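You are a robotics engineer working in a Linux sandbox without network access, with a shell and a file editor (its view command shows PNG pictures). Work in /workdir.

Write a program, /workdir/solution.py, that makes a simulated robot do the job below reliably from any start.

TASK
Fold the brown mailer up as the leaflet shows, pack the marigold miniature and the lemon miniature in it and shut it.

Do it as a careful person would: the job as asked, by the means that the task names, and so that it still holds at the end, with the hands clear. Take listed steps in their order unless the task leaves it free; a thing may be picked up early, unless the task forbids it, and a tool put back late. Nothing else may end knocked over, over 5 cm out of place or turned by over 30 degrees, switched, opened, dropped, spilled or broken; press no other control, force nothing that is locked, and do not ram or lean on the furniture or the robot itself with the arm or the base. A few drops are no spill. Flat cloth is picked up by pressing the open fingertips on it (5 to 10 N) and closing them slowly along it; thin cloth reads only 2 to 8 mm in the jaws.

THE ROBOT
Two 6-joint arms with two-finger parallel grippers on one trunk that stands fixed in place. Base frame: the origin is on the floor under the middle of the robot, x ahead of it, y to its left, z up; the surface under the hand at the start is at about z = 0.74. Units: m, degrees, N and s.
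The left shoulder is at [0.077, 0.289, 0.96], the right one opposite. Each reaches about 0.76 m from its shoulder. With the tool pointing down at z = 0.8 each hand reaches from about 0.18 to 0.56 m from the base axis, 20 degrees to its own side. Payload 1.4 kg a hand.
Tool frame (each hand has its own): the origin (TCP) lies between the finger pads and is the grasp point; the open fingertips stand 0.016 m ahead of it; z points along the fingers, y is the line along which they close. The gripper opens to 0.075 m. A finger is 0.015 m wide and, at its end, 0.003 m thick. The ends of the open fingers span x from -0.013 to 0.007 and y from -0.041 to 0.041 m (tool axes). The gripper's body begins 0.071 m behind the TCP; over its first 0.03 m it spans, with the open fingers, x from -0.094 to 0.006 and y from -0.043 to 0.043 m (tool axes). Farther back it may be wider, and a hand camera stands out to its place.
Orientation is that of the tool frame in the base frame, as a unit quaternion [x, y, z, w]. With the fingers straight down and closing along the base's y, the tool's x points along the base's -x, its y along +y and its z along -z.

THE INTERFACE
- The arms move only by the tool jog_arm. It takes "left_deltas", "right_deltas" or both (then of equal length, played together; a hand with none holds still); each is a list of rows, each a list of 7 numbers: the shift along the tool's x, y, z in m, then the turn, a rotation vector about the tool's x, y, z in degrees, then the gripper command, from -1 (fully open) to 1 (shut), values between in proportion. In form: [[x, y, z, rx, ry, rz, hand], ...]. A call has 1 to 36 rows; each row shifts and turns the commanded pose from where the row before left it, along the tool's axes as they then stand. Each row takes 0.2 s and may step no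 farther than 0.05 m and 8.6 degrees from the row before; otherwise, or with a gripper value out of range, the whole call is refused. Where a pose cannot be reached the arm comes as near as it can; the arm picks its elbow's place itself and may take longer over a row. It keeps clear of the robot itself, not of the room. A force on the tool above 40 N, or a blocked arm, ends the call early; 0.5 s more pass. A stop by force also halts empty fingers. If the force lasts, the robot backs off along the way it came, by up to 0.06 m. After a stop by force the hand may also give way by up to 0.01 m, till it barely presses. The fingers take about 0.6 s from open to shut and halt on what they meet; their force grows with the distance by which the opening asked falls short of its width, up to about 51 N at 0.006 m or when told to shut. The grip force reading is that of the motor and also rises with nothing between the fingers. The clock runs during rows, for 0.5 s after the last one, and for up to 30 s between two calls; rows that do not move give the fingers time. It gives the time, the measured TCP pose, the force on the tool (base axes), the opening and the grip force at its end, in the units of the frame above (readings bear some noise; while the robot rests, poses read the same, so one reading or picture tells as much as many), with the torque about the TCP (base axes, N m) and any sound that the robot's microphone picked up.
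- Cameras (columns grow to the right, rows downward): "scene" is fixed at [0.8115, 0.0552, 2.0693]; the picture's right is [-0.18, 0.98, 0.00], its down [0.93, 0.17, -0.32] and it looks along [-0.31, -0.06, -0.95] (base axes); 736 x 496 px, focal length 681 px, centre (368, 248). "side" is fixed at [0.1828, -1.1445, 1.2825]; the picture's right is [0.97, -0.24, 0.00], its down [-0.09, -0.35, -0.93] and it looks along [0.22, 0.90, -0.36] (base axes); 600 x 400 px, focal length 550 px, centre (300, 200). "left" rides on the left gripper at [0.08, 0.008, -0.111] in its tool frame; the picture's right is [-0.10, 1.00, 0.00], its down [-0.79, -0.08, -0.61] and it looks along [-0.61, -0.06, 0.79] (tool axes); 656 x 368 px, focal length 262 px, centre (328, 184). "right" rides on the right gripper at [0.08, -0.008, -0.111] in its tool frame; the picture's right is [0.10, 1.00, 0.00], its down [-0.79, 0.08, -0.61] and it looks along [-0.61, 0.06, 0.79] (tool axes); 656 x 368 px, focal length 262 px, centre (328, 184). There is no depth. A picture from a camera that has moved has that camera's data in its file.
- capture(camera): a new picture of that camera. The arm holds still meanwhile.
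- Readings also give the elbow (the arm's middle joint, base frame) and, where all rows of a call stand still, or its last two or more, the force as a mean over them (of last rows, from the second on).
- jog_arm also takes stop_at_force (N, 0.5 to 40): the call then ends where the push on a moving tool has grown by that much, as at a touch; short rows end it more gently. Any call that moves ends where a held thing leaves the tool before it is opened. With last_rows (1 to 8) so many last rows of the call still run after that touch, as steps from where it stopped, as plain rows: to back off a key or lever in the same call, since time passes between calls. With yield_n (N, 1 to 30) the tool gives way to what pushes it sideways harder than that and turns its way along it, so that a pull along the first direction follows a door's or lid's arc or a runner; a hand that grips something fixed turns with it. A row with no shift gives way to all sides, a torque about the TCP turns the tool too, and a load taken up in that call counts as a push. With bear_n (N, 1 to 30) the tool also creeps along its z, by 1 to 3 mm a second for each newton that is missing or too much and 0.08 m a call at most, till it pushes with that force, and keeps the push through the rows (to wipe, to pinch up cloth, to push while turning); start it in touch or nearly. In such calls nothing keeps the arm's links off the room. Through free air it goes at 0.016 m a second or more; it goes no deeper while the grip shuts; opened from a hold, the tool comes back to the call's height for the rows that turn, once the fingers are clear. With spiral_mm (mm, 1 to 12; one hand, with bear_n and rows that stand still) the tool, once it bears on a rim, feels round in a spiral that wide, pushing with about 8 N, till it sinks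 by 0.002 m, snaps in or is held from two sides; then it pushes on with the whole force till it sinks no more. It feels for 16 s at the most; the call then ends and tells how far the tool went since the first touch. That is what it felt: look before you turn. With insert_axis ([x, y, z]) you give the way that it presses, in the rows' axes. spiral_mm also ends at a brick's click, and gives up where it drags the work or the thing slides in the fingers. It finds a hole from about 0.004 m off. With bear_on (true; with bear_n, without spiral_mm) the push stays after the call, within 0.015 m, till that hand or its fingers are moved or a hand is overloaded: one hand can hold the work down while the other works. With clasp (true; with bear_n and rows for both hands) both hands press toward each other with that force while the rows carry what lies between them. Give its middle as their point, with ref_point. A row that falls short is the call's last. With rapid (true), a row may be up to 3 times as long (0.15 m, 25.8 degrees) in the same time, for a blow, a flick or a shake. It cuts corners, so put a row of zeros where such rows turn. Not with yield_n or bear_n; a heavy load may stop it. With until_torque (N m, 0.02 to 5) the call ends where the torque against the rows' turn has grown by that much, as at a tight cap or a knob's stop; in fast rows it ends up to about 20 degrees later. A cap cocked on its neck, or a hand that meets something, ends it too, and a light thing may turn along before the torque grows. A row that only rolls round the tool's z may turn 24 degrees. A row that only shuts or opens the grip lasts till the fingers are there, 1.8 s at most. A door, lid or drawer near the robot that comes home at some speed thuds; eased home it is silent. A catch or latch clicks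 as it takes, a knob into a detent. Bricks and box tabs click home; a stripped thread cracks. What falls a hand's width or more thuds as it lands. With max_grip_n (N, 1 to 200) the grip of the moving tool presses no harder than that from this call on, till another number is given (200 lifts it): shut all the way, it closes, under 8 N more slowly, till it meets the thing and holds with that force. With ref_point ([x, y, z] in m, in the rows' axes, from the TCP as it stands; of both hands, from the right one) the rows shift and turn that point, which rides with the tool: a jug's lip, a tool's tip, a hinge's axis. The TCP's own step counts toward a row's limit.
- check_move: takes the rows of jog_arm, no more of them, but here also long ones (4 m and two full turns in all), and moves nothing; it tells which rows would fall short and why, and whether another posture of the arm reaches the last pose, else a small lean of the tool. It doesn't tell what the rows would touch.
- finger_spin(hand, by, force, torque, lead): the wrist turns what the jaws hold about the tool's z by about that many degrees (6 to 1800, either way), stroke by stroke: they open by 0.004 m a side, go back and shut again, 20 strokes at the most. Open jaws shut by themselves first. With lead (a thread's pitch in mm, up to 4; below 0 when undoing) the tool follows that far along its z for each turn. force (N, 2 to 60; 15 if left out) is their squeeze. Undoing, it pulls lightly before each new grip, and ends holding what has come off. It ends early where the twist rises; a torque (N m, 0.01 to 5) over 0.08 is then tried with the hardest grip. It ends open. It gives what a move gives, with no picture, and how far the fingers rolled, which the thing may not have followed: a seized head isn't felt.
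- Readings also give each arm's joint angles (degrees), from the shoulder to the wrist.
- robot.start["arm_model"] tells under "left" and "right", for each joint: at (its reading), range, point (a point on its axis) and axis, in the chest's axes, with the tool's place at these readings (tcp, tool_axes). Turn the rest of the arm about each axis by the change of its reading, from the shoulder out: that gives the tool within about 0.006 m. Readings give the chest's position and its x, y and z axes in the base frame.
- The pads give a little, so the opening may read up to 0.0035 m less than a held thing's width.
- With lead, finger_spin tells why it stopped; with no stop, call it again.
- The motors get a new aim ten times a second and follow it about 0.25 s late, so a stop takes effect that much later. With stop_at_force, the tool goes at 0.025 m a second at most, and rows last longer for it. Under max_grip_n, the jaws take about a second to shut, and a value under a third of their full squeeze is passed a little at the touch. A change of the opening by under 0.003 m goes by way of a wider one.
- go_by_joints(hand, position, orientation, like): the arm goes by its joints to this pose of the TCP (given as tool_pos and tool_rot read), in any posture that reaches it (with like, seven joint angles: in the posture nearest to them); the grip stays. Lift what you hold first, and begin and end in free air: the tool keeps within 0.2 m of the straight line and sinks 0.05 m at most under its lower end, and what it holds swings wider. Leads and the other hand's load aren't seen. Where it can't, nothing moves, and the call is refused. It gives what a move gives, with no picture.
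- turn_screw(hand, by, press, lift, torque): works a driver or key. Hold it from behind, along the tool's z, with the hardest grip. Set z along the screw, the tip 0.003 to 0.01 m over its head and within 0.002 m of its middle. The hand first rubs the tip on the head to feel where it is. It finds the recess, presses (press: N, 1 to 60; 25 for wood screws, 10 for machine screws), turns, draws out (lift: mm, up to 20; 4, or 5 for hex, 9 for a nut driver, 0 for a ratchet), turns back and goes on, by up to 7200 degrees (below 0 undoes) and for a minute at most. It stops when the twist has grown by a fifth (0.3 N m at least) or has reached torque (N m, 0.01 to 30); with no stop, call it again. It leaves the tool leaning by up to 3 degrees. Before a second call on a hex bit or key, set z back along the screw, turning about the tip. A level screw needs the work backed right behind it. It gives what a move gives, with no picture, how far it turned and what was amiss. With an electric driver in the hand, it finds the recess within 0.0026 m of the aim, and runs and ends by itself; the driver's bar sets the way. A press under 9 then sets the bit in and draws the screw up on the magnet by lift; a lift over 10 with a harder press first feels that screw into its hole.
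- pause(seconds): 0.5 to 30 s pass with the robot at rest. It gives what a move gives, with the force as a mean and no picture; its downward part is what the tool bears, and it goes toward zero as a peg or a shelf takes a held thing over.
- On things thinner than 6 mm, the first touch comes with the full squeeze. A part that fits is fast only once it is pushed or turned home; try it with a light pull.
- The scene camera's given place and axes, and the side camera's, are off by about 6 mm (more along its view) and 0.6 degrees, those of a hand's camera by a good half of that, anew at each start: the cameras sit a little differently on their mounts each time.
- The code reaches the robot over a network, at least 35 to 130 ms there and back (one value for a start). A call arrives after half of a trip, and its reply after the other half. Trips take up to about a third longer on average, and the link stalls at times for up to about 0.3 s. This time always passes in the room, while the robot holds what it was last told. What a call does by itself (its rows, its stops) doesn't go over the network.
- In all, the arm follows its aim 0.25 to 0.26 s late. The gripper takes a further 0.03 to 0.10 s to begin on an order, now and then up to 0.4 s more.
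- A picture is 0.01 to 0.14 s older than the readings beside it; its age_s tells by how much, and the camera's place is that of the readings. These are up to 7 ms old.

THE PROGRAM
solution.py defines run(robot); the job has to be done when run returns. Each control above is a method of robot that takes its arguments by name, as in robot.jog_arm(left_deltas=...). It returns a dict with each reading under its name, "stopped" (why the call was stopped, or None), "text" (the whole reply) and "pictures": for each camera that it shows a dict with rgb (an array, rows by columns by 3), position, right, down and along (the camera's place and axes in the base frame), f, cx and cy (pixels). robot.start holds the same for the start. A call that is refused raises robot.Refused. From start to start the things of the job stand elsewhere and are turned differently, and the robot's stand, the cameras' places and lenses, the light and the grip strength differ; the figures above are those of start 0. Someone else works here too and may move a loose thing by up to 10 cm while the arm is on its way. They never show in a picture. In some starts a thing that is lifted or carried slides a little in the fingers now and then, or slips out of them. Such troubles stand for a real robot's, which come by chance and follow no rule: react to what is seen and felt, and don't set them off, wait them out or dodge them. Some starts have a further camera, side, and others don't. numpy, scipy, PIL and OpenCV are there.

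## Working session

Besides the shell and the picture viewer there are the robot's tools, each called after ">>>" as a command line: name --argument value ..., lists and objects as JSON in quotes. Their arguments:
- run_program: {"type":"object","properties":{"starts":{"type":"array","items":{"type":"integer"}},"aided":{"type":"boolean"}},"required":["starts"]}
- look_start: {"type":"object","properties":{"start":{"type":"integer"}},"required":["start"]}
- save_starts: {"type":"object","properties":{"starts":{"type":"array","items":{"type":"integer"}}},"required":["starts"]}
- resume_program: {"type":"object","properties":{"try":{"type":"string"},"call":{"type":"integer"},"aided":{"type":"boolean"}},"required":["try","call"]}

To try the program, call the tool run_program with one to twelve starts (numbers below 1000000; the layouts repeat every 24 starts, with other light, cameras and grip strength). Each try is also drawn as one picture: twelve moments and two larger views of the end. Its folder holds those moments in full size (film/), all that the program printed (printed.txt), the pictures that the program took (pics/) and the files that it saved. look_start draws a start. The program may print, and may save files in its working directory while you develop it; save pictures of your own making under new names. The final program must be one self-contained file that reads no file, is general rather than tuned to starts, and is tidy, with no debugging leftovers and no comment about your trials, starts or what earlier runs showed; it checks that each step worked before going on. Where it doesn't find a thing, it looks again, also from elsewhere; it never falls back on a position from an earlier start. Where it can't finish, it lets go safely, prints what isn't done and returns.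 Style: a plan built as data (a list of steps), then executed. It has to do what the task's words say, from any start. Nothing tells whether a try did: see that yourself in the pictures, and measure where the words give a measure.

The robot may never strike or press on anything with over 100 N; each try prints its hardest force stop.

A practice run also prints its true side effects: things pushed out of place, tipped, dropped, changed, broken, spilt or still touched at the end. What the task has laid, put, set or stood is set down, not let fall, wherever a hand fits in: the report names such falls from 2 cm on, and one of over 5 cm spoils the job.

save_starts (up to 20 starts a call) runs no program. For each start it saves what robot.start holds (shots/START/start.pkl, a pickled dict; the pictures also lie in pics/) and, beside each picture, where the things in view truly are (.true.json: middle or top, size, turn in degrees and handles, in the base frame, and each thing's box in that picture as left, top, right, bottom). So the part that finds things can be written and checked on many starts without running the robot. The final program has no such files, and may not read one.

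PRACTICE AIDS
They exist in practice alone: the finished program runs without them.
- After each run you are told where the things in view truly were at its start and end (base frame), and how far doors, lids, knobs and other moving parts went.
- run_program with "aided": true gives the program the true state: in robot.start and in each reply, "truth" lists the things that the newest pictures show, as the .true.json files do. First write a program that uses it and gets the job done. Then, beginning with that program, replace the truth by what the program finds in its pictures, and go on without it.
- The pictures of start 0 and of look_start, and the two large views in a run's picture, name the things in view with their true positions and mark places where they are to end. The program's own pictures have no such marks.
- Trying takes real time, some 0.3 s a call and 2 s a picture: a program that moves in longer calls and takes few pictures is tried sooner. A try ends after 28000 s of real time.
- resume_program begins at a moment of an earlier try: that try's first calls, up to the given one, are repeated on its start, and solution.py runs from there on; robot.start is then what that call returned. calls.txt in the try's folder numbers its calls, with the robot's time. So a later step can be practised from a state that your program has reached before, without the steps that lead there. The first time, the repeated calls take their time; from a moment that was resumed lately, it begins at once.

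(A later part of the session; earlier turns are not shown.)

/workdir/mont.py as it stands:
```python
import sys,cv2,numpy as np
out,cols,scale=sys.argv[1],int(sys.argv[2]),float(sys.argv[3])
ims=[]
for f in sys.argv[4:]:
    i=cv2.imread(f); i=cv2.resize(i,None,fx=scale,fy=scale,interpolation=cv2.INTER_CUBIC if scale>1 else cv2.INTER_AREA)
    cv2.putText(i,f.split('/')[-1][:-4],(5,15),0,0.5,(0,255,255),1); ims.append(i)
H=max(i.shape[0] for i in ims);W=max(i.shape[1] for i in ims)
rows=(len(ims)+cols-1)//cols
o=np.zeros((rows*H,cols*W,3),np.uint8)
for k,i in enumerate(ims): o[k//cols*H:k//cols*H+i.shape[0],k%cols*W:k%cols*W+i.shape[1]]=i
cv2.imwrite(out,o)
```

>>> run_program --starts '[0,24,48]' --aided true

```text
start 0: the program ran to its end; ended at 94 s after 44 calls; force stops 0; side effects: mailer is still touched; mailer right inner is still touched; picture: runs/016_start0/film.png
truly, at the start (base frame, m): brown mailer middle [0.407, 0.022, 0.741], turned -76.0 degrees; marigold miniature middle [0.483, 0.322, 0.748], turned -43.0 degrees; brown mailer inside top [0.411, 0.023, 0.742], turned -76.0 degrees; lemon miniature middle [0.482, -0.346, 0.748], turned 129.0 degrees; brown mailer left front ear middle [0.304, 0.111, 0.741], turned to -0.0 degrees (shut 90.0, open 0.0); brown mailer left outer wall middle [0.379, 0.136, 0.741], turned to -0.0 degrees (shut 90.0, open 0.0); brown mailer left wall top middle [0.372, 0.165, 0.741], turned to 0.0 degrees (shut 90.0, open 0.0); brown mailer left inner wall middle [0.365, 0.193, 0.741], turned to 0.0 degrees (shut 90.0, open 0.0); brown mailer front wall middle [0.329, 0.002, 0.741], turned to 0.0 degrees (shut 90.0, open 0.0); brown mailer left back ear middle [0.457, 0.149, 0.741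], turned to 0.0 degrees (shut 90.0, open 0.0); brown mailer back wall middle [0.485, 0.041, 0.741], turned to -0.0 degrees (shut 90.0, open 0.0); brown mailer right front ear middle [0.358, -0.106, 0.741], turned to -0.0 degrees (shut 90.0, open 0.0); brown mailer left lid wing middle [0.539, 0.16, 0.741], turned to 0.0 degrees (shut 90.0, open 0.0); brown mailer right outer wall middle [0.436, -0.093, 0.741], turned to -0.0 degrees (shut 90.0, open 0.0); brown mailer lid middle [0.562, 0.061, 0.741], turned to -0.0 degrees (shut 90.0, open 0.0); brown mailer right wall top middle [0.443, -0.121, 0.741], turned to 0.0 degrees (shut 90.0, open 0.0)
truly, at the end (base frame, m): brown mailer middle [0.407, 0.018, 0.741], turned -76.0 degrees; marigold miniature middle [0.483, 0.322, 0.748], turned -43.0 degrees; brown mailer inside top [0.411, 0.019, 0.742], turned -76.0 degrees; lemon miniature middle [0.482, -0.346, 0.748], turned 129.0 degrees; brown mailer right inner wall middle [0.431, -0.076, 0.823], turned to 29.4 degrees (shut 90.0, open 0.0); brown mailer right wall top middle [0.433, -0.084, 0.796], turned to 6.1 degrees (shut 90.0, open 0.0); brown mailer left outer wall middle [0.378, 0.132, 0.741], turned to 0.0 degrees (shut 90.0, open 0.0); brown mailer right outer wall middle [0.431, -0.077, 0.767], turned to 74.9 degrees (shut 90.0, open 0.0); brown mailer left wall top middle [0.371, 0.161, 0.741], turned to -0.0 degrees (shut 90.0, open 0.0); brown mailer left back ear middle [0.456, 0.146, 0.741], turned to 0.0 degrees (shut 90.0, open 0.0); brown mailer left front ear middle [0.303, 0.107, 0.741], turned to 0.0 degrees (shut 90.0, open 0.0); brown mailer back wall middle [0.485, 0.038, 0.741], turned to 0.0 degrees (shut 90.0, open 0.0); brown mailer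 front wall middle [0.329, -0.002, 0.741], turned to 0.0 degrees (shut 90.0, open 0.0); brown mailer left inner wall middle [0.364, 0.189, 0.741], turned to -0.0 degrees (shut 90.0, open 0.0); brown mailer right back ear middle [0.511, -0.071, 0.741], turned to -0.0 degrees (shut 90.0, open 0.0); brown mailer right front ear middle [0.358, -0.11, 0.741], turned to -0.0 degrees (shut 90.0, open 0.0)
truly, parts that move: brown mailer left front ear turns from 90 (shut) to 0 (open) degrees: -0 at the start, -0 to -0 on the way, 0 at the end; brown mailer left outer wall turns from 90 (shut) to 0 (open) degrees: -0 at the start, -0 to -0 on the way, 0 at the end; brown mailer left wall top turns from 90 (shut) to 0 (open) degrees: 0 at the start, 0 to 0 on the way, -0 at the end; brown mailer left inner wall turns from 90 (shut) to 0 (open) degrees: 0 at the start, 0 to 0 on the way, -0 at the end; brown mailer front wall turns from 90 (shut) to 0 (open) degrees: 0 at the start, 0 to 0 on the way, 0 at the end; brown mailer left back ear turns from 90 (shut) to 0 (open) degrees: 0 at the start, 0 to 0 on the way, 0 at the end; brown mailer back wall turns from 90 (shut) to 0 (open) degrees: -0 at the start, -0 to -0 on the way, 0 at the end; brown mailer right front ear turns from 90 (shut) to 0 (open) degrees: -0 at the start, -0 to -0 on the way, -0 at the end

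start 24: the program ran to its end; ended at 79 s after 65 calls; force stops 0; side effects: mailer is still touched; picture: runs/016_start24/film.png
truly, at the start (base frame, m): brown mailer middle [0.407, 0.022, 0.741], turned -76.0 degrees; marigold miniature middle [0.483, 0.322, 0.748], turned -43.0 degrees; brown mailer inside top [0.411, 0.023, 0.742], turned -76.0 degrees; lemon miniature middle [0.482, -0.346, 0.748], turned 129.0 degrees; brown mailer right front ear middle [0.358, -0.106, 0.741], turned to -0.0 degrees (shut 90.0, open 0.0); brown mailer front wall middle [0.329, 0.002, 0.741], turned to 0.0 degrees (shut 90.0, open 0.0); brown mailer right outer wall middle [0.436, -0.093, 0.741], turned to -0.0 degrees (shut 90.0, open 0.0); brown mailer right wall top middle [0.443, -0.121, 0.741], turned to 0.0 degrees (shut 90.0, open 0.0); brown mailer right inner wall middle [0.45, -0.149, 0.741], turned to 0.0 degrees (shut 90.0, open 0.0); brown mailer right back ear middle [0.511, -0.067, 0.741], turned to 0.0 degrees (shut 90.0, open 0.0); brown mailer left front ear middle [0.304, 0.111, 0.741], turned to -0.0 degrees (shut 90.0, open 0.0); brown mailer back wall middle [0.485, 0.041, 0.741], turned to -0.0 degrees (shut 90.0, open 0.0); brown mailer left outer wall middle [0.379, 0.136, 0.741], turned to -0.0 degrees (shut 90.0, open 0.0); brown mailer left wall top middle [0.372, 0.165, 0.741], turned to 0.0 degrees (shut 90.0, open 0.0); brown mailer right lid wing middle [0.589, -0.038, 0.741], turned to 0.0 degrees (shut 90.0, open 0.0); brown mailer left back ear middle [0.457, 0.149, 0.741], turned to 0.0 degrees (shut 90.0, open 0.0)
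truly, at the end (base frame, m): brown mailer middle [0.418, 0.014, 0.741], turned -70.0 degrees; marigold miniature middle [0.483, 0.322, 0.748], turned -43.0 degrees; brown mailer inside top [0.421, 0.015, 0.742], turned -70.0 degrees; lemon miniature middle [0.482, -0.346, 0.748], turned 129.0 degrees; brown mailer back wall middle [0.493, 0.042, 0.741], turned to 0.1 degrees (shut 90.0, open 0.0); brown mailer right front ear middle [0.382, -0.118, 0.741], turned to 0.0 degrees (shut 90.0, open 0.0); brown mailer front wall middle [0.342, -0.013, 0.741], turned to -0.0 degrees (shut 90.0, open 0.0); brown mailer left outer wall middle [0.377, 0.125, 0.741], turned to 0.0 degrees (shut 90.0, open 0.0); brown mailer left back ear middle [0.453, 0.146, 0.741], turned to 0.1 degrees (shut 90.0, open 0.0); brown mailer left wall top middle [0.367, 0.152, 0.741], turned to -0.0 degrees (shut 90.0, open 0.0); brown mailer left front ear middle [0.305, 0.092, 0.741], turned to 0.0 degrees (shut 90.0, open 0.0); brown mailer left inner wall middle [0.357, 0.18, 0.741], turned to -0.0 degrees (shut 90.0, open 0.0); brown mailer right outer wall middle [0.458, -0.097, 0.741], turned to 0.2 degrees (shut 90.0, open 0.0); brown mailer lid middle [0.568, 0.069, 0.741], turned to -0.1 degrees (shut 90.0, open 0.0); brown mailer left lid wing middle [0.534, 0.166, 0.741], turned to -0.0 degrees (shut 90.0, open 0.0); brown mailer right wall top middle [0.468, -0.124, 0.741], turned to -0.0 degrees (shut 90.0, open 0.0)
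truly, parts that move: brown mailer right front ear turns from 90 (shut) to 0 (open) degrees: -0 at the start, -0 to -0 on the way, 0 at the end; brown mailer front wall turns from 90 (shut) to 0 (open) degrees: 0 at the start, 0 to 12.3 on the way, -0 at the end; brown mailer right outer wall turns from 90 (shut) to 0 (open) degrees: -0 at the start, -0 to 0.3 on the way, 0.2 at the end; brown mailer right wall top turns from 90 (shut) to 0 (open) degrees: 0 at the start, 0 to 0 on the way, -0 at the end; brown mailer right inner wall turns from 90 (shut) to 0 (open) degrees: 0 at the start, 0 to 0 on the way, 0 at the end; brown mailer right back ear turns from 90 (shut) to 0 (open) degrees: 0 at the start, 0 to 0 on the way, 0 at the end; brown mailer left front ear turns from 90 (shut) to 0 (open) degrees: -0 at the start, -0 to -0 on the way, 0 at the end; brown mailer back wall turns from 90 (shut) to 0 (open) degrees: -0 at the start, -0 to 0.1 on the way, 0.1 at the end

start 48: the program ran to its end; ended at 53 s after 38 calls; force stops 0; side effects: mailer is still touched; picture: runs/016_start48/film.png
truly, at the start (base frame, m): brown mailer middle [0.407, 0.022, 0.741], turned -76.0 degrees; marigold miniature middle [0.483, 0.322, 0.748], turned -43.0 degrees; brown mailer inside top [0.411, 0.023, 0.742], turned -76.0 degrees; lemon miniature middle [0.482, -0.346, 0.748], turned 129.0 degrees; brown mailer left front ear middle [0.304, 0.111, 0.741], turned to -0.0 degrees (shut 90.0, open 0.0); brown mailer right front ear middle [0.358, -0.106, 0.741], turned to -0.0 degrees (shut 90.0, open 0.0); brown mailer left outer wall middle [0.379, 0.136, 0.741], turned to -0.0 degrees (shut 90.0, open 0.0); brown mailer left wall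 top middle [0.372, 0.165, 0.741], turned to 0.0 degrees (shut 90.0, open 0.0); brown mailer left inner wall middle [0.365, 0.193, 0.741], turned to 0.0 degrees (shut 90.0, open 0.0); brown mailer front wall middle [0.329, 0.002, 0.741], turned to 0.0 degrees (shut 90.0, open 0.0); brown mailer right outer wall middle [0.436, -0.093, 0.741], turned to -0.0 degrees (shut 90.0, open 0.0); brown mailer right wall top middle [0.443, -0.121, 0.741], turned to 0.0 degrees (shut 90.0, open 0.0); brown mailer right inner wall middle [0.45, -0.149, 0.741], turned to 0.0 degrees (shut 90.0, open 0.0); brown mailer left back ear middle [0.457, 0.149, 0.741], turned to 0.0 degrees (shut 90.0, open 0.0); brown mailer back wall middle [0.485, 0.041, 0.741], turned to -0.0 degrees (shut 90.0, open 0.0); brown mailer right back ear middle [0.511, -0.067, 0.741], turned to 0.0 degrees (shut 90.0, open 0.0)
truly, at the end (base frame, m): brown mailer middle [0.412, 0.018, 0.741], turned -73.0 degrees; marigold miniature middle [0.483, 0.322, 0.748], turned -43.0 degrees; brown mailer inside top [0.416, 0.019, 0.742], turned -73.0 degrees; lemon miniature middle [0.482, -0.346, 0.748], turned 129.0 degrees; brown mailer back wall middle [0.489, 0.041, 0.741], turned to 0.0 degrees (shut 90.0, open 0.0); brown mailer left outer wall middle [0.378, 0.131, 0.741], turned to 0.0 degrees (shut 90.0, open 0.0); brown mailer left back ear middle [0.455, 0.147, 0.741], turned to 0.0 degrees (shut 90.0, open 0.0); brown mailer right front ear middle [0.369, -0.112, 0.741], turned to -0.0 degrees (shut 90.0, open 0.0); brown mailer front wall middle [0.335, -0.006, 0.741], turned to -0.0 degrees (shut 90.0, open 0.0); brown mailer left wall top middle [0.37, 0.159, 0.741], turned to -0.0 degrees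 (shut 90.0, open 0.0); brown mailer left front ear middle [0.304, 0.102, 0.741], turned to 0.0 degrees (shut 90.0, open 0.0); brown mailer left inner wall middle [0.361, 0.186, 0.741], turned to -0.0 degrees (shut 90.0, open 0.0); brown mailer lid middle [0.565, 0.064, 0.741], turned to -0.0 degrees (shut 90.0, open 0.0); brown mailer left lid wing middle [0.537, 0.162, 0.741], turned to 0.0 degrees (shut 90.0, open 0.0); brown mailer right outer wall middle [0.446, -0.095, 0.741], turned to 0.2 degrees (shut 90.0, open 0.0); brown mailer right back ear middle [0.52, -0.067, 0.741], turned to 0.0 degrees (shut 90.0, open 0.0)
truly, parts that move: brown mailer left front ear turns from 90 (shut) to 0 (open) degrees: -0 at the start, -0 to -0 on the way, 0 at the end; brown mailer right front ear turns from 90 (shut) to 0 (open) degrees: -0 at the start, -0 to -0 on the way, -0 at the end; brown mailer left outer wall turns from 90 (shut) to 0 (open) degrees: -0 at the start, -0 to -0 on the way, 0 at the end; brown mailer left wall top turns from 90 (shut) to 0 (open) degrees: 0 at the start, 0 to 0 on the way, -0 at the end; brown mailer left inner wall turns from 90 (shut) to 0 (open) degrees: 0 at the start, 0 to 0 on the way, -0 at the end; brown mailer front wall turns from 90 (shut) to 0 (open) degrees: 0 at the start, 0 to 4.9 on the way, -0 at the end; brown mailer right outer wall turns from 90 (shut) to 0 (open) degrees: -0 at the start, -0 to 0.2 on the way, 0.2 at the end; brown mailer right wall top turns from 90 (shut) to 0 (open) degrees: 0 at the start, 0 to 0 on the way, -0 at the end
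```

```bash
cd /workdir; for s in 0 24 48; do echo == $s; cut -c1-330 runs/016_start$s/out.txt; done
```

```text
== 0
[5 8s] hold box [0.407, 0.022, 0.741] -76.0 t0  | l [389.4  73.4 761.8] e[-5.5  2.9  8.5] F[-2.3  9.7 25. ]
lag14 b2 25 z0=-3 [d-6.2 z-0.6 a(-0.0, -0.0, -0.0) f5] [d5.6 z-0.6 a(-0.0, -0.0, -0.0) f3] [d5.4 z4.0 a(0.7, 0.9, 0.9) f-3] [d5.2 z5.9 a(1.6, 1.1, 1.0) f-2] [d5.5 z9.9 a(3.2, 2.4, 2.1) f3] [d5.9 z11.7 a(3.1, 2.7, 2.5) f-3] 
[d12.9 z34.3 a(5.2, 13.1, 12.8) f-3] 
th30 [d22.2 z36.7 a(-0.2, 11.8, 32.3) f7] [d6.0 z4.8 a(-0.0, 0.2, 5.8) f3] 
th45 [d50.8 z53.5 a(7.7, 17.0, 57.0) f-0] [d16.3 z10.3 a(-0.1, 1.9, 30.0) f6] 
th60 [d69.2 z62.0 a(28.0, 16.8, 56.0) f-5] [d24.2 z24.2 a(7.9, 7.3, 33.3) f3] 
th75 [d88.6 z71.0 a(53.1, 13.4, 46.9) f-4] [d33.0 z46.8 a(22.9, 5.9, 29.0) f3] [d23.6 z18.0 a(22.9, 5.9, 29.0) f3] 
th90 [d109.3 z73.5 a(78.3, 7.8, 31.8) f-4] [d47.4 z64.6 a(36.5, 5.9, 29.1) f2] [d29.9 z40.2 a(36.5, 5.9, 29.1) f2] 
th105 [d130.2 z71.4 a(97.0, 6.8, 29.4) f-4] [d66.2 z75.3 a(46.4, 6.0, 29.2) f-1] [d42.4 z59.4 a(46.2, 6.0, 29.2) f3] 
th120 [d149.7 z70.1 a(108.8, 6.6, 29.5) f2] [d88.5 z84.3 a(62.3, 6.5, 30.5) f-2] [d59.3 z75.8 a(54.1, 6.0, 29.2) f2] 
th135 [d167.2 z57.2 a(125.3, 7.2, 31.6) f1] [d112.3 z87.1 a(78.9, 6.6, 30.8) f-2] [d80.7 z83.7 a(63.0, 6.0, 29.3) f-0] 
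th150 [d180.4 z41.6 a(141.8, 7.1, 30.6) f2] [d137.2 z83.2 a(96.6, 6.6, 30.5) f-4] [d105.5 z86.4 a(75.0, 6.1, 29.4) f-1] 
[d104.7 z86.9 a(74.9, 6.1, 29.4) f-2] 
== 24
[7 9s] hold box [0.407, 0.022, 0.741] -76.0 t0  | l [422.7  65.4 761.2] e[-4.9  2.2 11.7] F[ 1.   8.4 25.2]
lag20 b2 -10 z0=-1 [d-9.2 z1.3 a0.0 f5] [d2.1 z2.2 a0.2 f2] [d3.1 z6.8 a4.0 f-4] [d3.5 z9.8 a7.2 f-4] [d17.0 z13.1 a-0.0 f-3] [d21.4 z17.5 a-0.0 f-4] [d-18.8 z19.8 a-0.0 f-2] 
      box [ 2. -2.]
lag28 b2 -10 z0=-2 [d-10.0 z1.2 a-0.0 f8] [d4.2 z2.0 a-0.0 f4] [d5.9 z5.7 a2.8 f-4] [d6.2 z9.6 a6.8 f-5] [d7.3 z14.5 a12.3 f-3] [d26.2 z18.0 a-0.0 f-3] [d-17.6 z18.3 a-0.0 f-3] 
      box [ 4. -2.]
lag14 b2 25 z0=-1 [d-10.3 z1.3 a-0.0 f7] [d-0.1 z1.3 a-0.0 f3] [d0.8 z5.5 a3.0 f-4] [d7.9 z8.3 a0.8 f-3] [d8.9 z9.7 a0.8 f-3] [d16.7 z18.9 a0.8 f-4] [d-17.5 z17.1 a0.8 f-3] 
      box [ 1. -1.]
      flat [d-16.5 z14.6 a-0.0 f-3] 
   >> ['right hand out of reach, approached as far as the arm can: row 5 (row 5: the arm would meet the other arm; short by 0.004 m and 0.0 degrees)']
lag20 b2 25 z0=-3 [d-8.8 z1.0 a-0.0 f6] [d-3.6 z1.0 a-0.0 f6] [d6.0 z7.6 a5.6 f1] [d6.0 z3.1 a-0.0 f2] [d6.2 z3.0 a0.1 f26] [d6.9 z4.1 a0.1 f10] [d-5.0 z13.0 a0.1 f-3] 
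      box [ 4. -1.]
lag28 b2 25 z0=3 [d7.6 z3.1 a-0.0 f5] [d36.5 z3.4 a-0.0 f3] [d41.2 z6.2 a-0.0 f-4] [d34.1 z10.0 a-0.0 f-4] [d35.5 z11.7 a-0.0 f-4] [d43.9 z20.3 a-0.0 f-4] [d-5.5 z17.3 a-0.0 f-4] 
      box [ 0. -1.]
== 48
[6 9s] hold box [0.407, 0.022, 0.741] -76.0 t0  | l [422.9  65.1 761.5] e[-4.7  1.9 10.8] F[-2.8  9.  24.2]
lag20 b2 25 z0=-2 [d-9.3 z1.2 a-0.0 f7] [d1.0 z1.8 a-0.0 f3] [d1.9 z5.5 a3.1 f-4] [d14.1 z7.5 a0.9 f-2] [d14.7 z9.5 a0.5 f-4] [d22.4 z17.3 a0.5 f-4] [d-16.1 z17.2 a0.5 f-3] 
      box [ 2. -2.]
lag25 b2 25 z0=-1 [d-8.6 z1.3 a0.5 f7] [d4.1 z2.8 a0.4 f1] [d4.7 z7.9 a4.9 f-5] [d18.7 z8.4 a0.4 f-2] [d20.4 z10.7 a0.4 f-4] [d27.9 z18.5 a0.4 f-6] [d-16.6 z18.2 a0.4 f-3] 
      box [ 3. -2.]
   >> ['right hand out of reach, approached as far as the arm can: row 4 (row 4: the arm would meet the other arm; short by 0.003 m and 0.0 degrees)']
lag30 b2 25 z0=-3 [d-8.3 z0.9 a0.4 f7] [d-4.7 z0.9 a0.4 f3] [d-4.6 z0.9 a0.4 f4] [d-4.9 z1.4 a0.4 f12] [d-4.9 z2.7 a0.4 f23] [d6.4 z8.0 a-0.0 f1] [d-38.6 z6.8 a-0.0 f-4] 
      box [0. 0.]
```

```bash
cd /workdir
ls runs/016_start0/pics; python mont.py v/a.jpg 2 1.3 runs/016_start0/pics/*side.png runs/016_start0/film/11*
```

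```text
000_left.json
000_left.png
000_right.json
000_right.png
000_scene.json
000_scene.png
000_side.json
000_side.png
002_scene.json
002_scene.png
024_side.json
024_side.png
036_side.json
036_side.png
045_side.json
045_side.png
```

View /workdir/v/a.jpg

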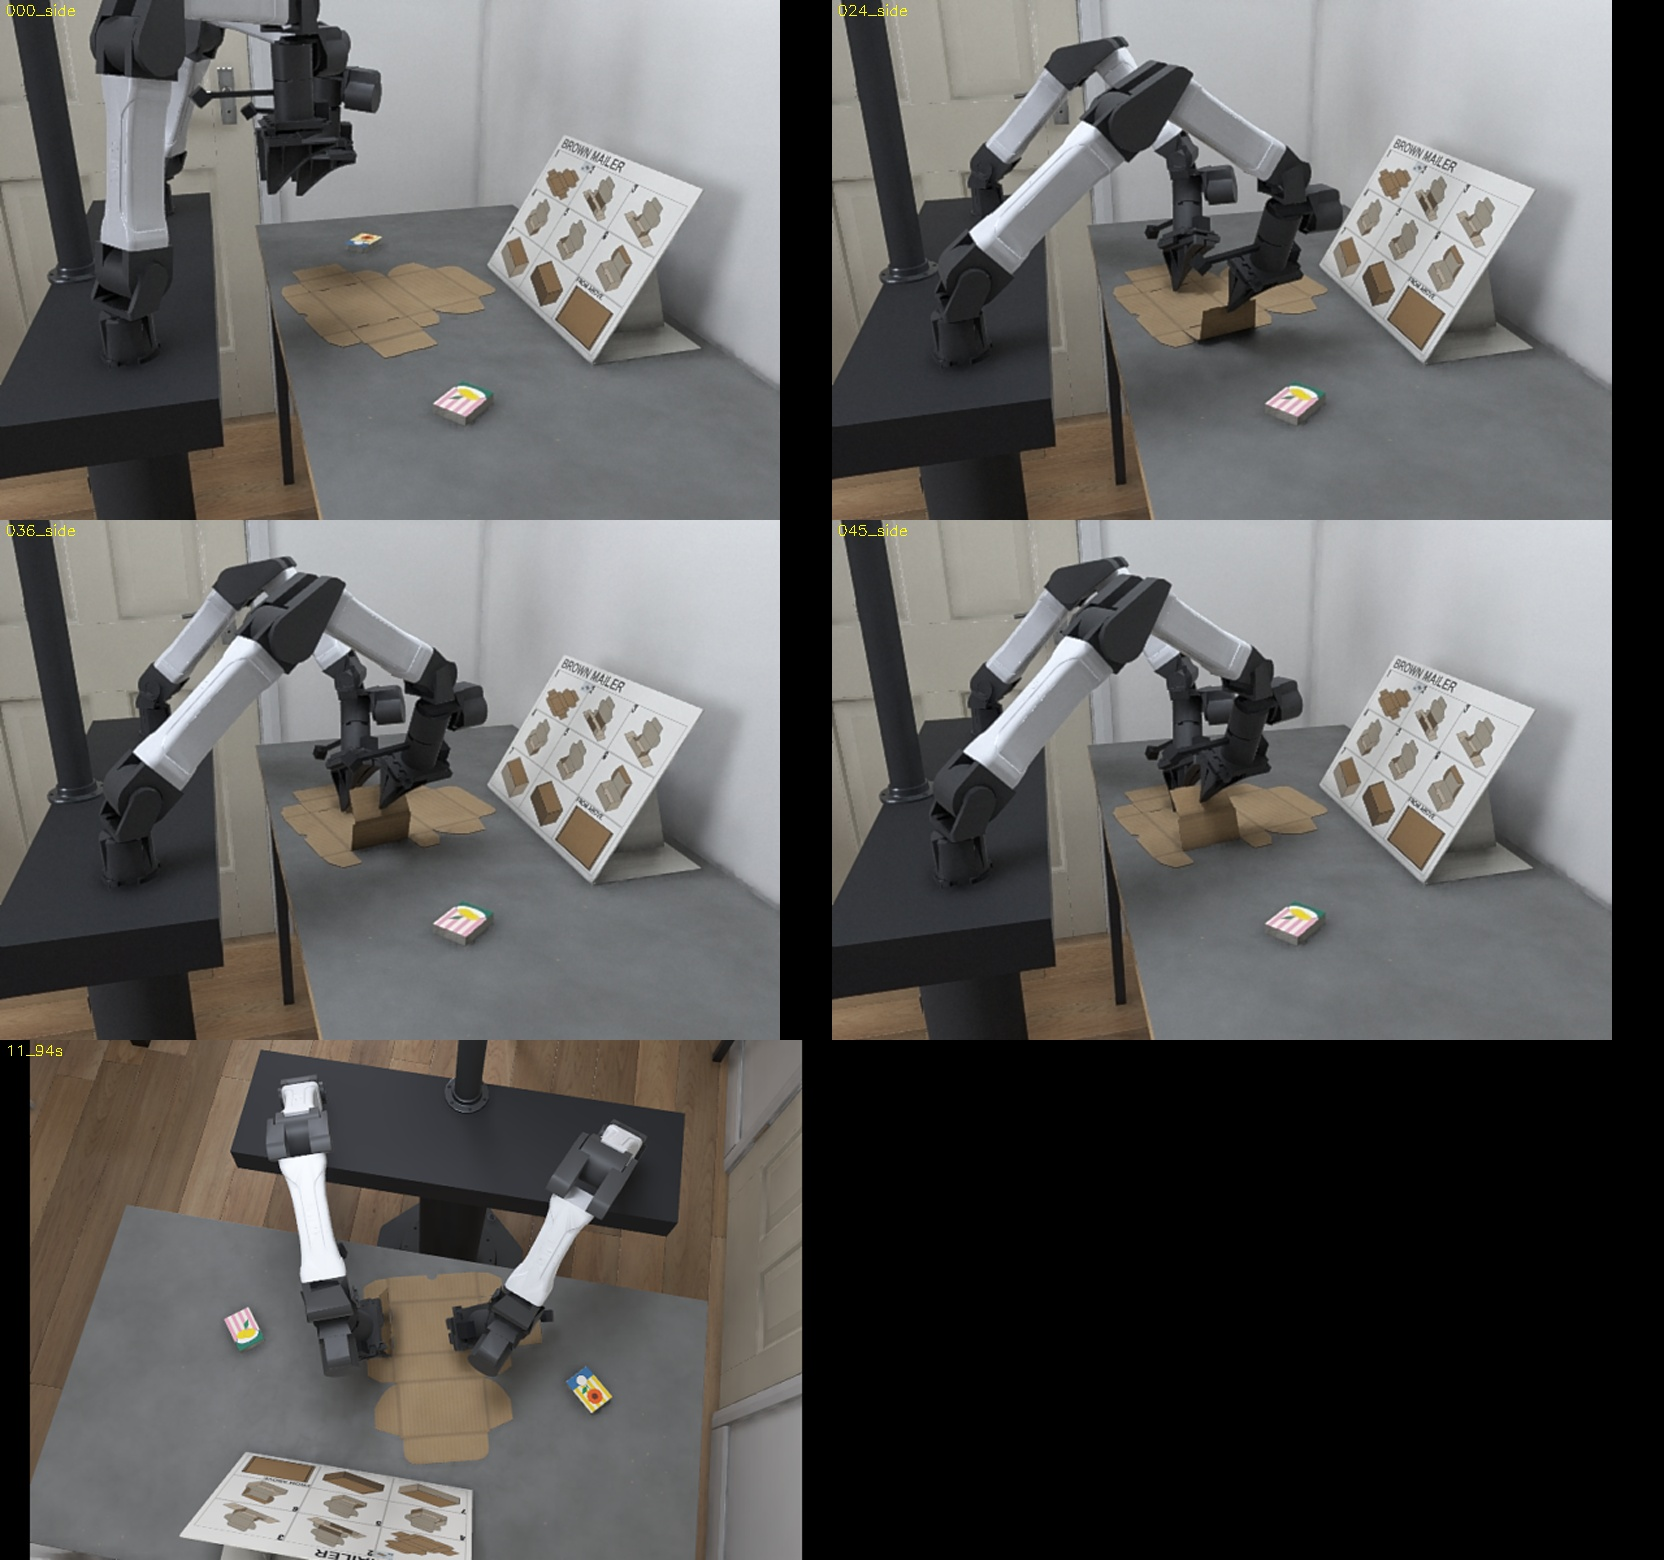

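```bash
cd /workdir; cat geo.py | head -40; cat top.py; python - <<'E'
import json,glob
for k in range(0,24):
    f=sorted(glob.glob(f'shots/{k}/pics/*scene*.true.json'))[0]
    t=json.load(open(f)); t=t if isinstance(t,list) else t.get('things',t)
    if k==0: 
        for x in t[:8]: print(x)
    d={x['name']:x for x in t}
    m=d['brown mailer']
    print(k,m['centre'],m['yaw'],m.get('size'),[ (d[n]['centre'][:2],d[n]['yaw'],d[n].get('size')) for n in('marigold miniature','lemon miniature') if n in d], len(glob.glob(f'shots/{k}/pics/*side*.png')))
E
```

```text
import json,glob,pickle,numpy as np,collections
acc=collections.defaultdict(list)
for s in range(24):
    th={}
    for f in glob.glob(f'shots/{s}/pics/*.true.json'):
        for t in json.load(open(f))['things']: th.setdefault(t['name'],t)
    m=th['brown mailer']; a=np.radians(m['yaw']); c=np.array(m['centre'])
    R=np.array([[np.cos(a),-np.sin(a),0],[np.sin(a),np.cos(a),0],[0,0,1]])
    for n,t in th.items():
        if 'moves' in t:
            acc[n].append(np.r_[R.T@(np.array(t['centre'])-c)*1000,R.T@(np.array(t['pivot'])-c)*1000,R.T@np.array(t['axis']),R.T@(np.array(t.get('handles',[c])[0])-c)*1000,t['shut_open']])
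np.set_printoptions(precision=1,suppress=True,linewidth=200)
for n,v in sorted(acc.items()): print(f'{n[13:]:20s}',len(v),np.mean(v,0), np.std(v,0).max().round(1))
import pickle,numpy as np,cv2
def top(p,x0=0.1,x1=0.95,y0=-0.65,y1=0.65,res=0.005,z=0.74):
    X,Y=np.meshgrid(np.arange(x1,x0,-res),np.arange(y1,y0,-res),indexing='ij')
    d=np.stack([X,Y,np.full_like(X,z)],-1)-p['position']
    w=d@p['along']; u=p['cx']+p['f']*(d@p['right'])/w-0.5; v=p['cy']+p['f']*(d@p['down'])/w-0.5
    return cv2.remap(p['rgb'][...,::-1].copy(),u.astype('f4'),v.astype('f4'),cv2.INTER_LINEAR)
if __name__=='__main__':
    T=[]
    for s in range(24):
        d=pickle.load(open(f'shots/{s}/start.pkl','rb')); r=0.0035
        i=top(d['pictures']['scene'],res=r)
        for x in (0.2,0.3,0.7): cv2.line(i,(0,int((0.95-x)/r)),(400,int((0.95-x)/r)),(0,255,0),1)
        cv2.putText(i,str(s),(5,20),0,0.7,(0,0,255),2); T.append(i)
    cv2.imwrite('v/a.jpg',np.vstack([np.hstack(T[i:i+4]) for i in range(0,24,4)]))
{'name': 'brown mailer', 'centre': [0.407, 0.022, 0.741], 'size': [0.181, 0.107, 0.002], 'yaw': -76.0, 'tilt': 0, 'foot_top_z': [0.74, 0.742], 'box': [343, 247, 436, 302]}
{'name': 'marigold miniature', 'centre': [0.483, 0.322, 0.748], 'size': [0.052, 0.074, 0.016], 'yaw': -43.0, 'tilt': 0, 'foot_top_z': [0.74, 0.756], 'box': [510, 311, 555, 357]}
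{'name': 'brown mailer inside', 'top': [0.411, 0.023, 0.742], 'size': [0.142, 0.081], 'yaw': -76.0}
{'name': 'lemon miniature', 'centre': [0.482, -0.346, 0.748], 'size': [0.052, 0.074, 0.016], 'yaw': 129.0, 'tilt': 0, 'foot_top_z': [0.74, 0.756], 'box': [185, 255, 225, 299]}
{'name': 'brown mailer left front ear', 'centre': [0.304, 0.111, 0.741], 'handles': [[0.303, 0.13, 0.741]], 'moves': 'turns', 'axis': [0.97, 0.24, 0.0], 'pivot': [0.307, 0.088, 0.741], 'now': -0.0, 'shut_open': [90.0, 0.0]}
{'name': 'brown mailer left outer wall', 'centre': [0.379, 0.136, 0.741], 'moves': 'turns', 'axis': [0.97, 0.24, 0.0], 'pivot': [0.385, 0.11, 0.741], 'now': -0.0, 'shut_open': [90.0, 0.0], 'box': [432, 244, 463, 296]}
{'name': 'brown mailer left wall top', 'centre': [0.372, 0.165, 0.741], 'moves': 'turns', 'axis': [0.97, 0.24, 0.0], 'pivot': [0.372, 0.162, 0.741], 'now': 0.0, 'shut_open': [90.0, 0.0], 'box': [457, 245, 465, 293]}
{'name': 'brown mailer left inner wall', 'centre': [0.365, 0.193, 0.741], 'handles': [[0.36, 0.211, 0.741]], 'moves': 'turns', 'axis': [0.97, 0.24, 0.0], 'pivot': [0.371, 0.167, 0.741], 'now': 0.0, 'shut_open': [90.0, 0.0], 'box': [459, 245, 490, 293]}
0 [0.407, 0.022, 0.741] -76.0 [0.181, 0.107, 0.002] [([0.483, 0.322], -43.0, [0.052, 0.074, 0.016]), ([0.482, -0.346], 129.0, [0.052, 0.074, 0.016])] 1
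1 [0.503, -0.051, 0.741] -53.0 [0.181, 0.107, 0.002] [([0.434, 0.288], 136.0, [0.052, 0.074, 0.016]), ([0.513, -0.344], -2.0, [0.052, 0.074, 0.016])] 1
2 [0.476, 0.084, 0.741] -109.0 [0.181, 0.107, 0.002] [([0.52, 0.394], 122.0, [0.052, 0.074, 0.016]), ([0.527, -0.284], -139.0, [0.052, 0.074, 0.016])] 1
3 [0.482, -0.013, 0.741] 46.0 [0.181, 0.107, 0.002] [([0.438, 0.36], -165.0, [0.052, 0.074, 0.016]), ([0.501, -0.237], -95.0, [0.052, 0.074, 0.016])] 1
4 [0.454, 0.009, 0.741] -48.0 [0.181, 0.107, 0.002] [([0.494, 0.405], 73.0, [0.052, 0.074, 0.016]), ([0.462, -0.319], -31.0, [0.052, 0.074, 0.016])] 1
5 [0.448, 0.084, 0.741] -106.0 [0.181, 0.107, 0.002] [([0.582, 0.341], -8.0, [0.052, 0.074, 0.016]), ([0.504, -0.31], -82.0, [0.052, 0.074, 0.016])] 1
6 [0.421, 0.023, 0.741] -48.0 [0.181, 0.107, 0.002] [([0.371, 0.352], 119.0, [0.052, 0.074, 0.016]), ([0.361, -0.411], -116.0, [0.052, 0.074, 0.016])] 1
7 [0.395, -0.053, 0.741] -111.0 [0.181, 0.107, 0.002] [([0.473, 0.331], -75.0, [0.052, 0.074, 0.016]), ([0.493, -0.232], 100.0, [0.052, 0.074, 0.016])] 1
8 [0.361, 0.083, 0.741] -81.0 [0.181, 0.107, 0.002] [([0.314, 0.395], 54.0, [0.052, 0.074, 0.016]), ([0.48, -0.251], -134.0, [0.052, 0.074, 0.016])] 1
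9 [0.346, 0.111, 0.741] -70.0 [0.181, 0.107, 0.002] [([0.361, 0.378], -159.0, [0.052, 0.074, 0.016]), ([0.484, -0.134], -76.0, [0.052, 0.074, 0.016])] 1
10 [0.545, 0.13, 0.741] 33.0 [0.181, 0.107, 0.002] [([0.525, 0.399], 131.0, [0.052, 0.074, 0.016]), ([0.53, -0.328], 91.0, [0.052, 0.074, 0.016])] 1
11 [0.461, 0.082, 0.741] -88.0 [0.181, 0.107, 0.002] [([0.535, 0.353], -55.0, [0.052, 0.074, 0.016]), ([0.469, -0.236], 50.0, [0.052, 0.074, 0.016])] 1
12 [0.456, -0.025, 0.741] -99.0 [0.181, 0.107, 0.002] [([0.505, 0.298], 61.0, [0.052, 0.074, 0.016]), ([0.582, -0.346], -21.0, [0.052, 0.074, 0.016])] 1
13 [0.488, 0.06, 0.741] -31.0 [0.181, 0.107, 0.002] [([0.413, 0.301], -41.0, [0.052, 0.074, 0.016]), ([0.463, -0.211], 159.0, [0.052, 0.074, 0.016])] 1
14 [0.453, 0.104, 0.741] -116.0 [0.181, 0.107, 0.002] [([0.501, 0.44], 69.0, [0.052, 0.074, 0.016]), ([0.416, -0.217], 54.0, [0.052, 0.074, 0.016])] 1
15 [0.448, 0.161, 0.741] -147.0 [0.181, 0.107, 0.002] [([0.417, 0.376], -105.0, [0.052, 0.074, 0.016]), ([0.537, -0.193], -67.0, [0.052, 0.074, 0.016])] 1
16 [0.485, 0.084, 0.741] 14.0 [0.181, 0.107, 0.002] [([0.551, 0.456], 65.0, [0.052, 0.074, 0.016]), ([0.546, -0.133], -178.0, [0.052, 0.074, 0.016])] 1
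17 [0.464, -0.076, 0.741] -86.0 [0.181, 0.107, 0.002] [([0.479, 0.258], 84.0, [0.052, 0.074, 0.016]), ([0.525, -0.389], -166.0, [0.052, 0.074, 0.016])] 1
18 [0.392, 0.077, 0.741] -71.0 [0.181, 0.107, 0.002] [([0.538, 0.343], 82.0, [0.052, 0.074, 0.016]), ([0.5, -0.182], -153.0, [0.052, 0.074, 0.016])] 1
19 [0.451, 0.051, 0.741] -64.0 [0.181, 0.107, 0.002] [([0.521, 0.352], -50.0, [0.052, 0.074, 0.016]), ([0.446, -0.192], 53.0, [0.052, 0.074, 0.016])] 1
20 [0.452, -0.129, 0.741] -117.0 [0.181, 0.107, 0.002] [([0.409, 0.238], 137.0, [0.052, 0.074, 0.016]), ([0.486, -0.418], -75.0, [0.052, 0.074, 0.016])] 1
21 [0.49, 0.075, 0.741] -75.0 [0.181, 0.107, 0.002] [([0.44, 0.344], 88.0, [0.052, 0.074, 0.016]), ([0.545, -0.211], 178.0, [0.052, 0.074, 0.016])] 1
22 [0.543, 0.041, 0.741] 23.0 [0.181, 0.107, 0.002] [([0.395, 0.348], 87.0, [0.052, 0.074, 0.016]), ([0.508, -0.219], -164.0, [0.052, 0.074, 0.016])] 1
23 [0.417, 0.144, 0.741] -116.0 [0.181, 0.107, 0.002] [([0.452, 0.406], 17.0, [0.052, 0.074, 0.016]), ([0.418, -0.204], 41.0, [0.052, 0.074, 0.016])] 1
```

```bash
cd /workdir; cat > avg.py <<'E'
import pickle,json,glob,numpy as np,cv2
res=0.5
U,V=np.meshgrid(np.arange(-220,220,res)+res/2,np.arange(280,-125,-res)-res/2)
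ims=[];ms=[]
for k in range(24):
    d=pickle.load(open(f'shots/{k}/start.pkl','rb')); p=d['pictures']['scene']
    t={x['name']:x for x in json.load(open(sorted(glob.glob(f'shots/{k}/pics/*scene*.true.json'))[0]))['things']}['brown mailer']
    a=np.radians(t['yaw']); X=t['centre'][0]+(U*np.cos(a)-V*np.sin(a))/1000; Y=t['centre'][1]+(U*np.sin(a)+V*np.cos(a))/1000
    dd=np.stack([X,Y,np.full_like(X,0.7415)],-1)-p['position']; w=dd@p['along']
    u=p['cx']+p['f']*(dd@p['right'])/w-0.5; v=p['cy']+p['f']*(dd@p['down'])/w-0.5
    im=cv2.remap(p['rgb'].astype('f4'),u.astype('f4'),v.astype('f4'),cv2.INTER_CUBIC)
    ims.append(im); ms.append(np.clip(((im[...,0]-im[...,2])/(im.sum(-1)+30)-0.02)/0.09,0,1).astype('f4'))
T=np.zeros_like(ms[0]); T[((abs(U)<202)&(abs(V)<53))|((abs(U)<135)&(abs(V)<106))|((abs(U)<82)&(V>0)&(V<260))|((abs(U)<120)&(V>125)&(V<200))]=1
for it in range(2):
    out=[];om=[]
    for im,m in zip(ims,ms):
        W=np.eye(2,3,dtype='f4')
        try:
            for s in (25,8,3):
                cc,W=cv2.findTransformECC(cv2.GaussianBlur(T,(0,0),s),cv2.GaussianBlur(m,(0,0),s),W,cv2.MOTION_EUCLIDEAN,(3,40,1e-4),None,1)
        except cv2.error: continue
        if cc<0.9: continue
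        f=lambda x:cv2.warpAffine(x,W,T.shape[::-1],flags=cv2.INTER_LINEAR|cv2.WARP_INVERSE_MAP)
        i=f(im); mm=f(m); out.append(i/np.median(i[mm>0.8],axis=0)*[170,135,90]); om.append(mm)
    T=np.median(om,0).astype('f4'); print(len(om))
I=np.median(out,0); I=np.clip((I-100)*1.8+128,0,255).astype('u1')[...,::-1].copy()
I=cv2.resize(I,None,fx=1.5,fy=1.5)
for u in range(-200,201,20):
    for v in range(-120,281,20): cv2.circle(I,(int((u+220)*3),int((280-v)*3)),2 if u%100 or v%100 else 4,(255,0,0),-1)
cv2.imwrite('v/a.jpg',I)
c=max(cv2.findContours((T>0.5).astype('u1'),0,1)[0],key=len); c=cv2.approxPolyDP(c,1.5,True)[:,0]
print([(float(x*res-220+.25),float(280-y*res-.25)) for x,y in c])
E
python avg.py
```

```text
4
10
[(-67.25, 260.75), (-75.75, 253.75), (-78.75, 248.75), (-80.75, 237.25), (-80.75, 216.25), (-85.25, 210.25), (-91.75, 206.75), (-126.25, 194.75), (-129.75, 192.25), (-130.75, 189.25), (-129.75, 153.75), (-117.75, 132.75), (-111.25, 125.25), (-99.75, 114.25), (-90.75, 109.25), (-92.75, 107.25), (-114.75, 105.25), (-135.25, 93.75), (-138.75, 90.75), (-140.25, 87.75), (-140.25, 63.25), (-138.75, 59.75), (-139.25, 55.75), (-143.25, 55.75), (-149.25, 51.75), (-161.75, 52.25), (-167.25, 50.75), (-188.75, 49.25), (-196.75, 50.25), (-203.25, 47.75), (-205.25, 37.25), (-203.75, -0.75), (-205.75, -21.75), (-203.75, -47.25), (-199.25, -50.25), (-153.25, -52.25), (-139.75, -56.25), (-138.25, -58.75), (-139.25, -61.75), (-139.25, -89.25), (-136.75, -93.75), (-113.75, -106.25), (-95.25, -107.25), (-87.75, -109.25), (-13.25, -109.75), (-9.25, -107.75), (-8.25, -103.75), (-4.75, -100.25), (0.75, -98.75), (5.75, -100.75), (10.25, -107.25), (14.25, -109.75), (74.75, -109.75), (113.75, -106.25), (139.25, -91.75), (140.25, -89.25), (140.25, -62.25), (138.75, -57.25), (139.75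, -56.25), (145.25, -55.75), (149.25, -52.75), (195.25, -50.75), (203.75, -49.25), (206.75, -28.25), (206.25, -19.25), (204.75, -17.25), (205.75, 38.75), (204.75, 45.75), (202.75, 49.25), (186.75, 51.25), (148.75, 52.75), (145.75, 55.25), (139.75, 56.25), (138.75, 57.75), (140.25, 63.75), (139.75, 88.75), (138.25, 91.75), (132.25, 96.25), (114.25, 105.75), (93.25, 107.75), (90.75, 109.25), (106.75, 119.75), (115.75, 129.75), (128.25, 151.25), (130.25, 157.75), (129.75, 188.75), (127.75, 193.75), (124.75, 195.75), (84.75, 210.25), (83.75, 212.75), (79.75, 216.25), (79.75, 241.25), (76.25, 251.25), (70.25, 258.75), (63.25, 262.25), (43.75, 263.75), (-36.75, 263.75), (-41.75, 262.75), (-54.75, 263.75)]
```

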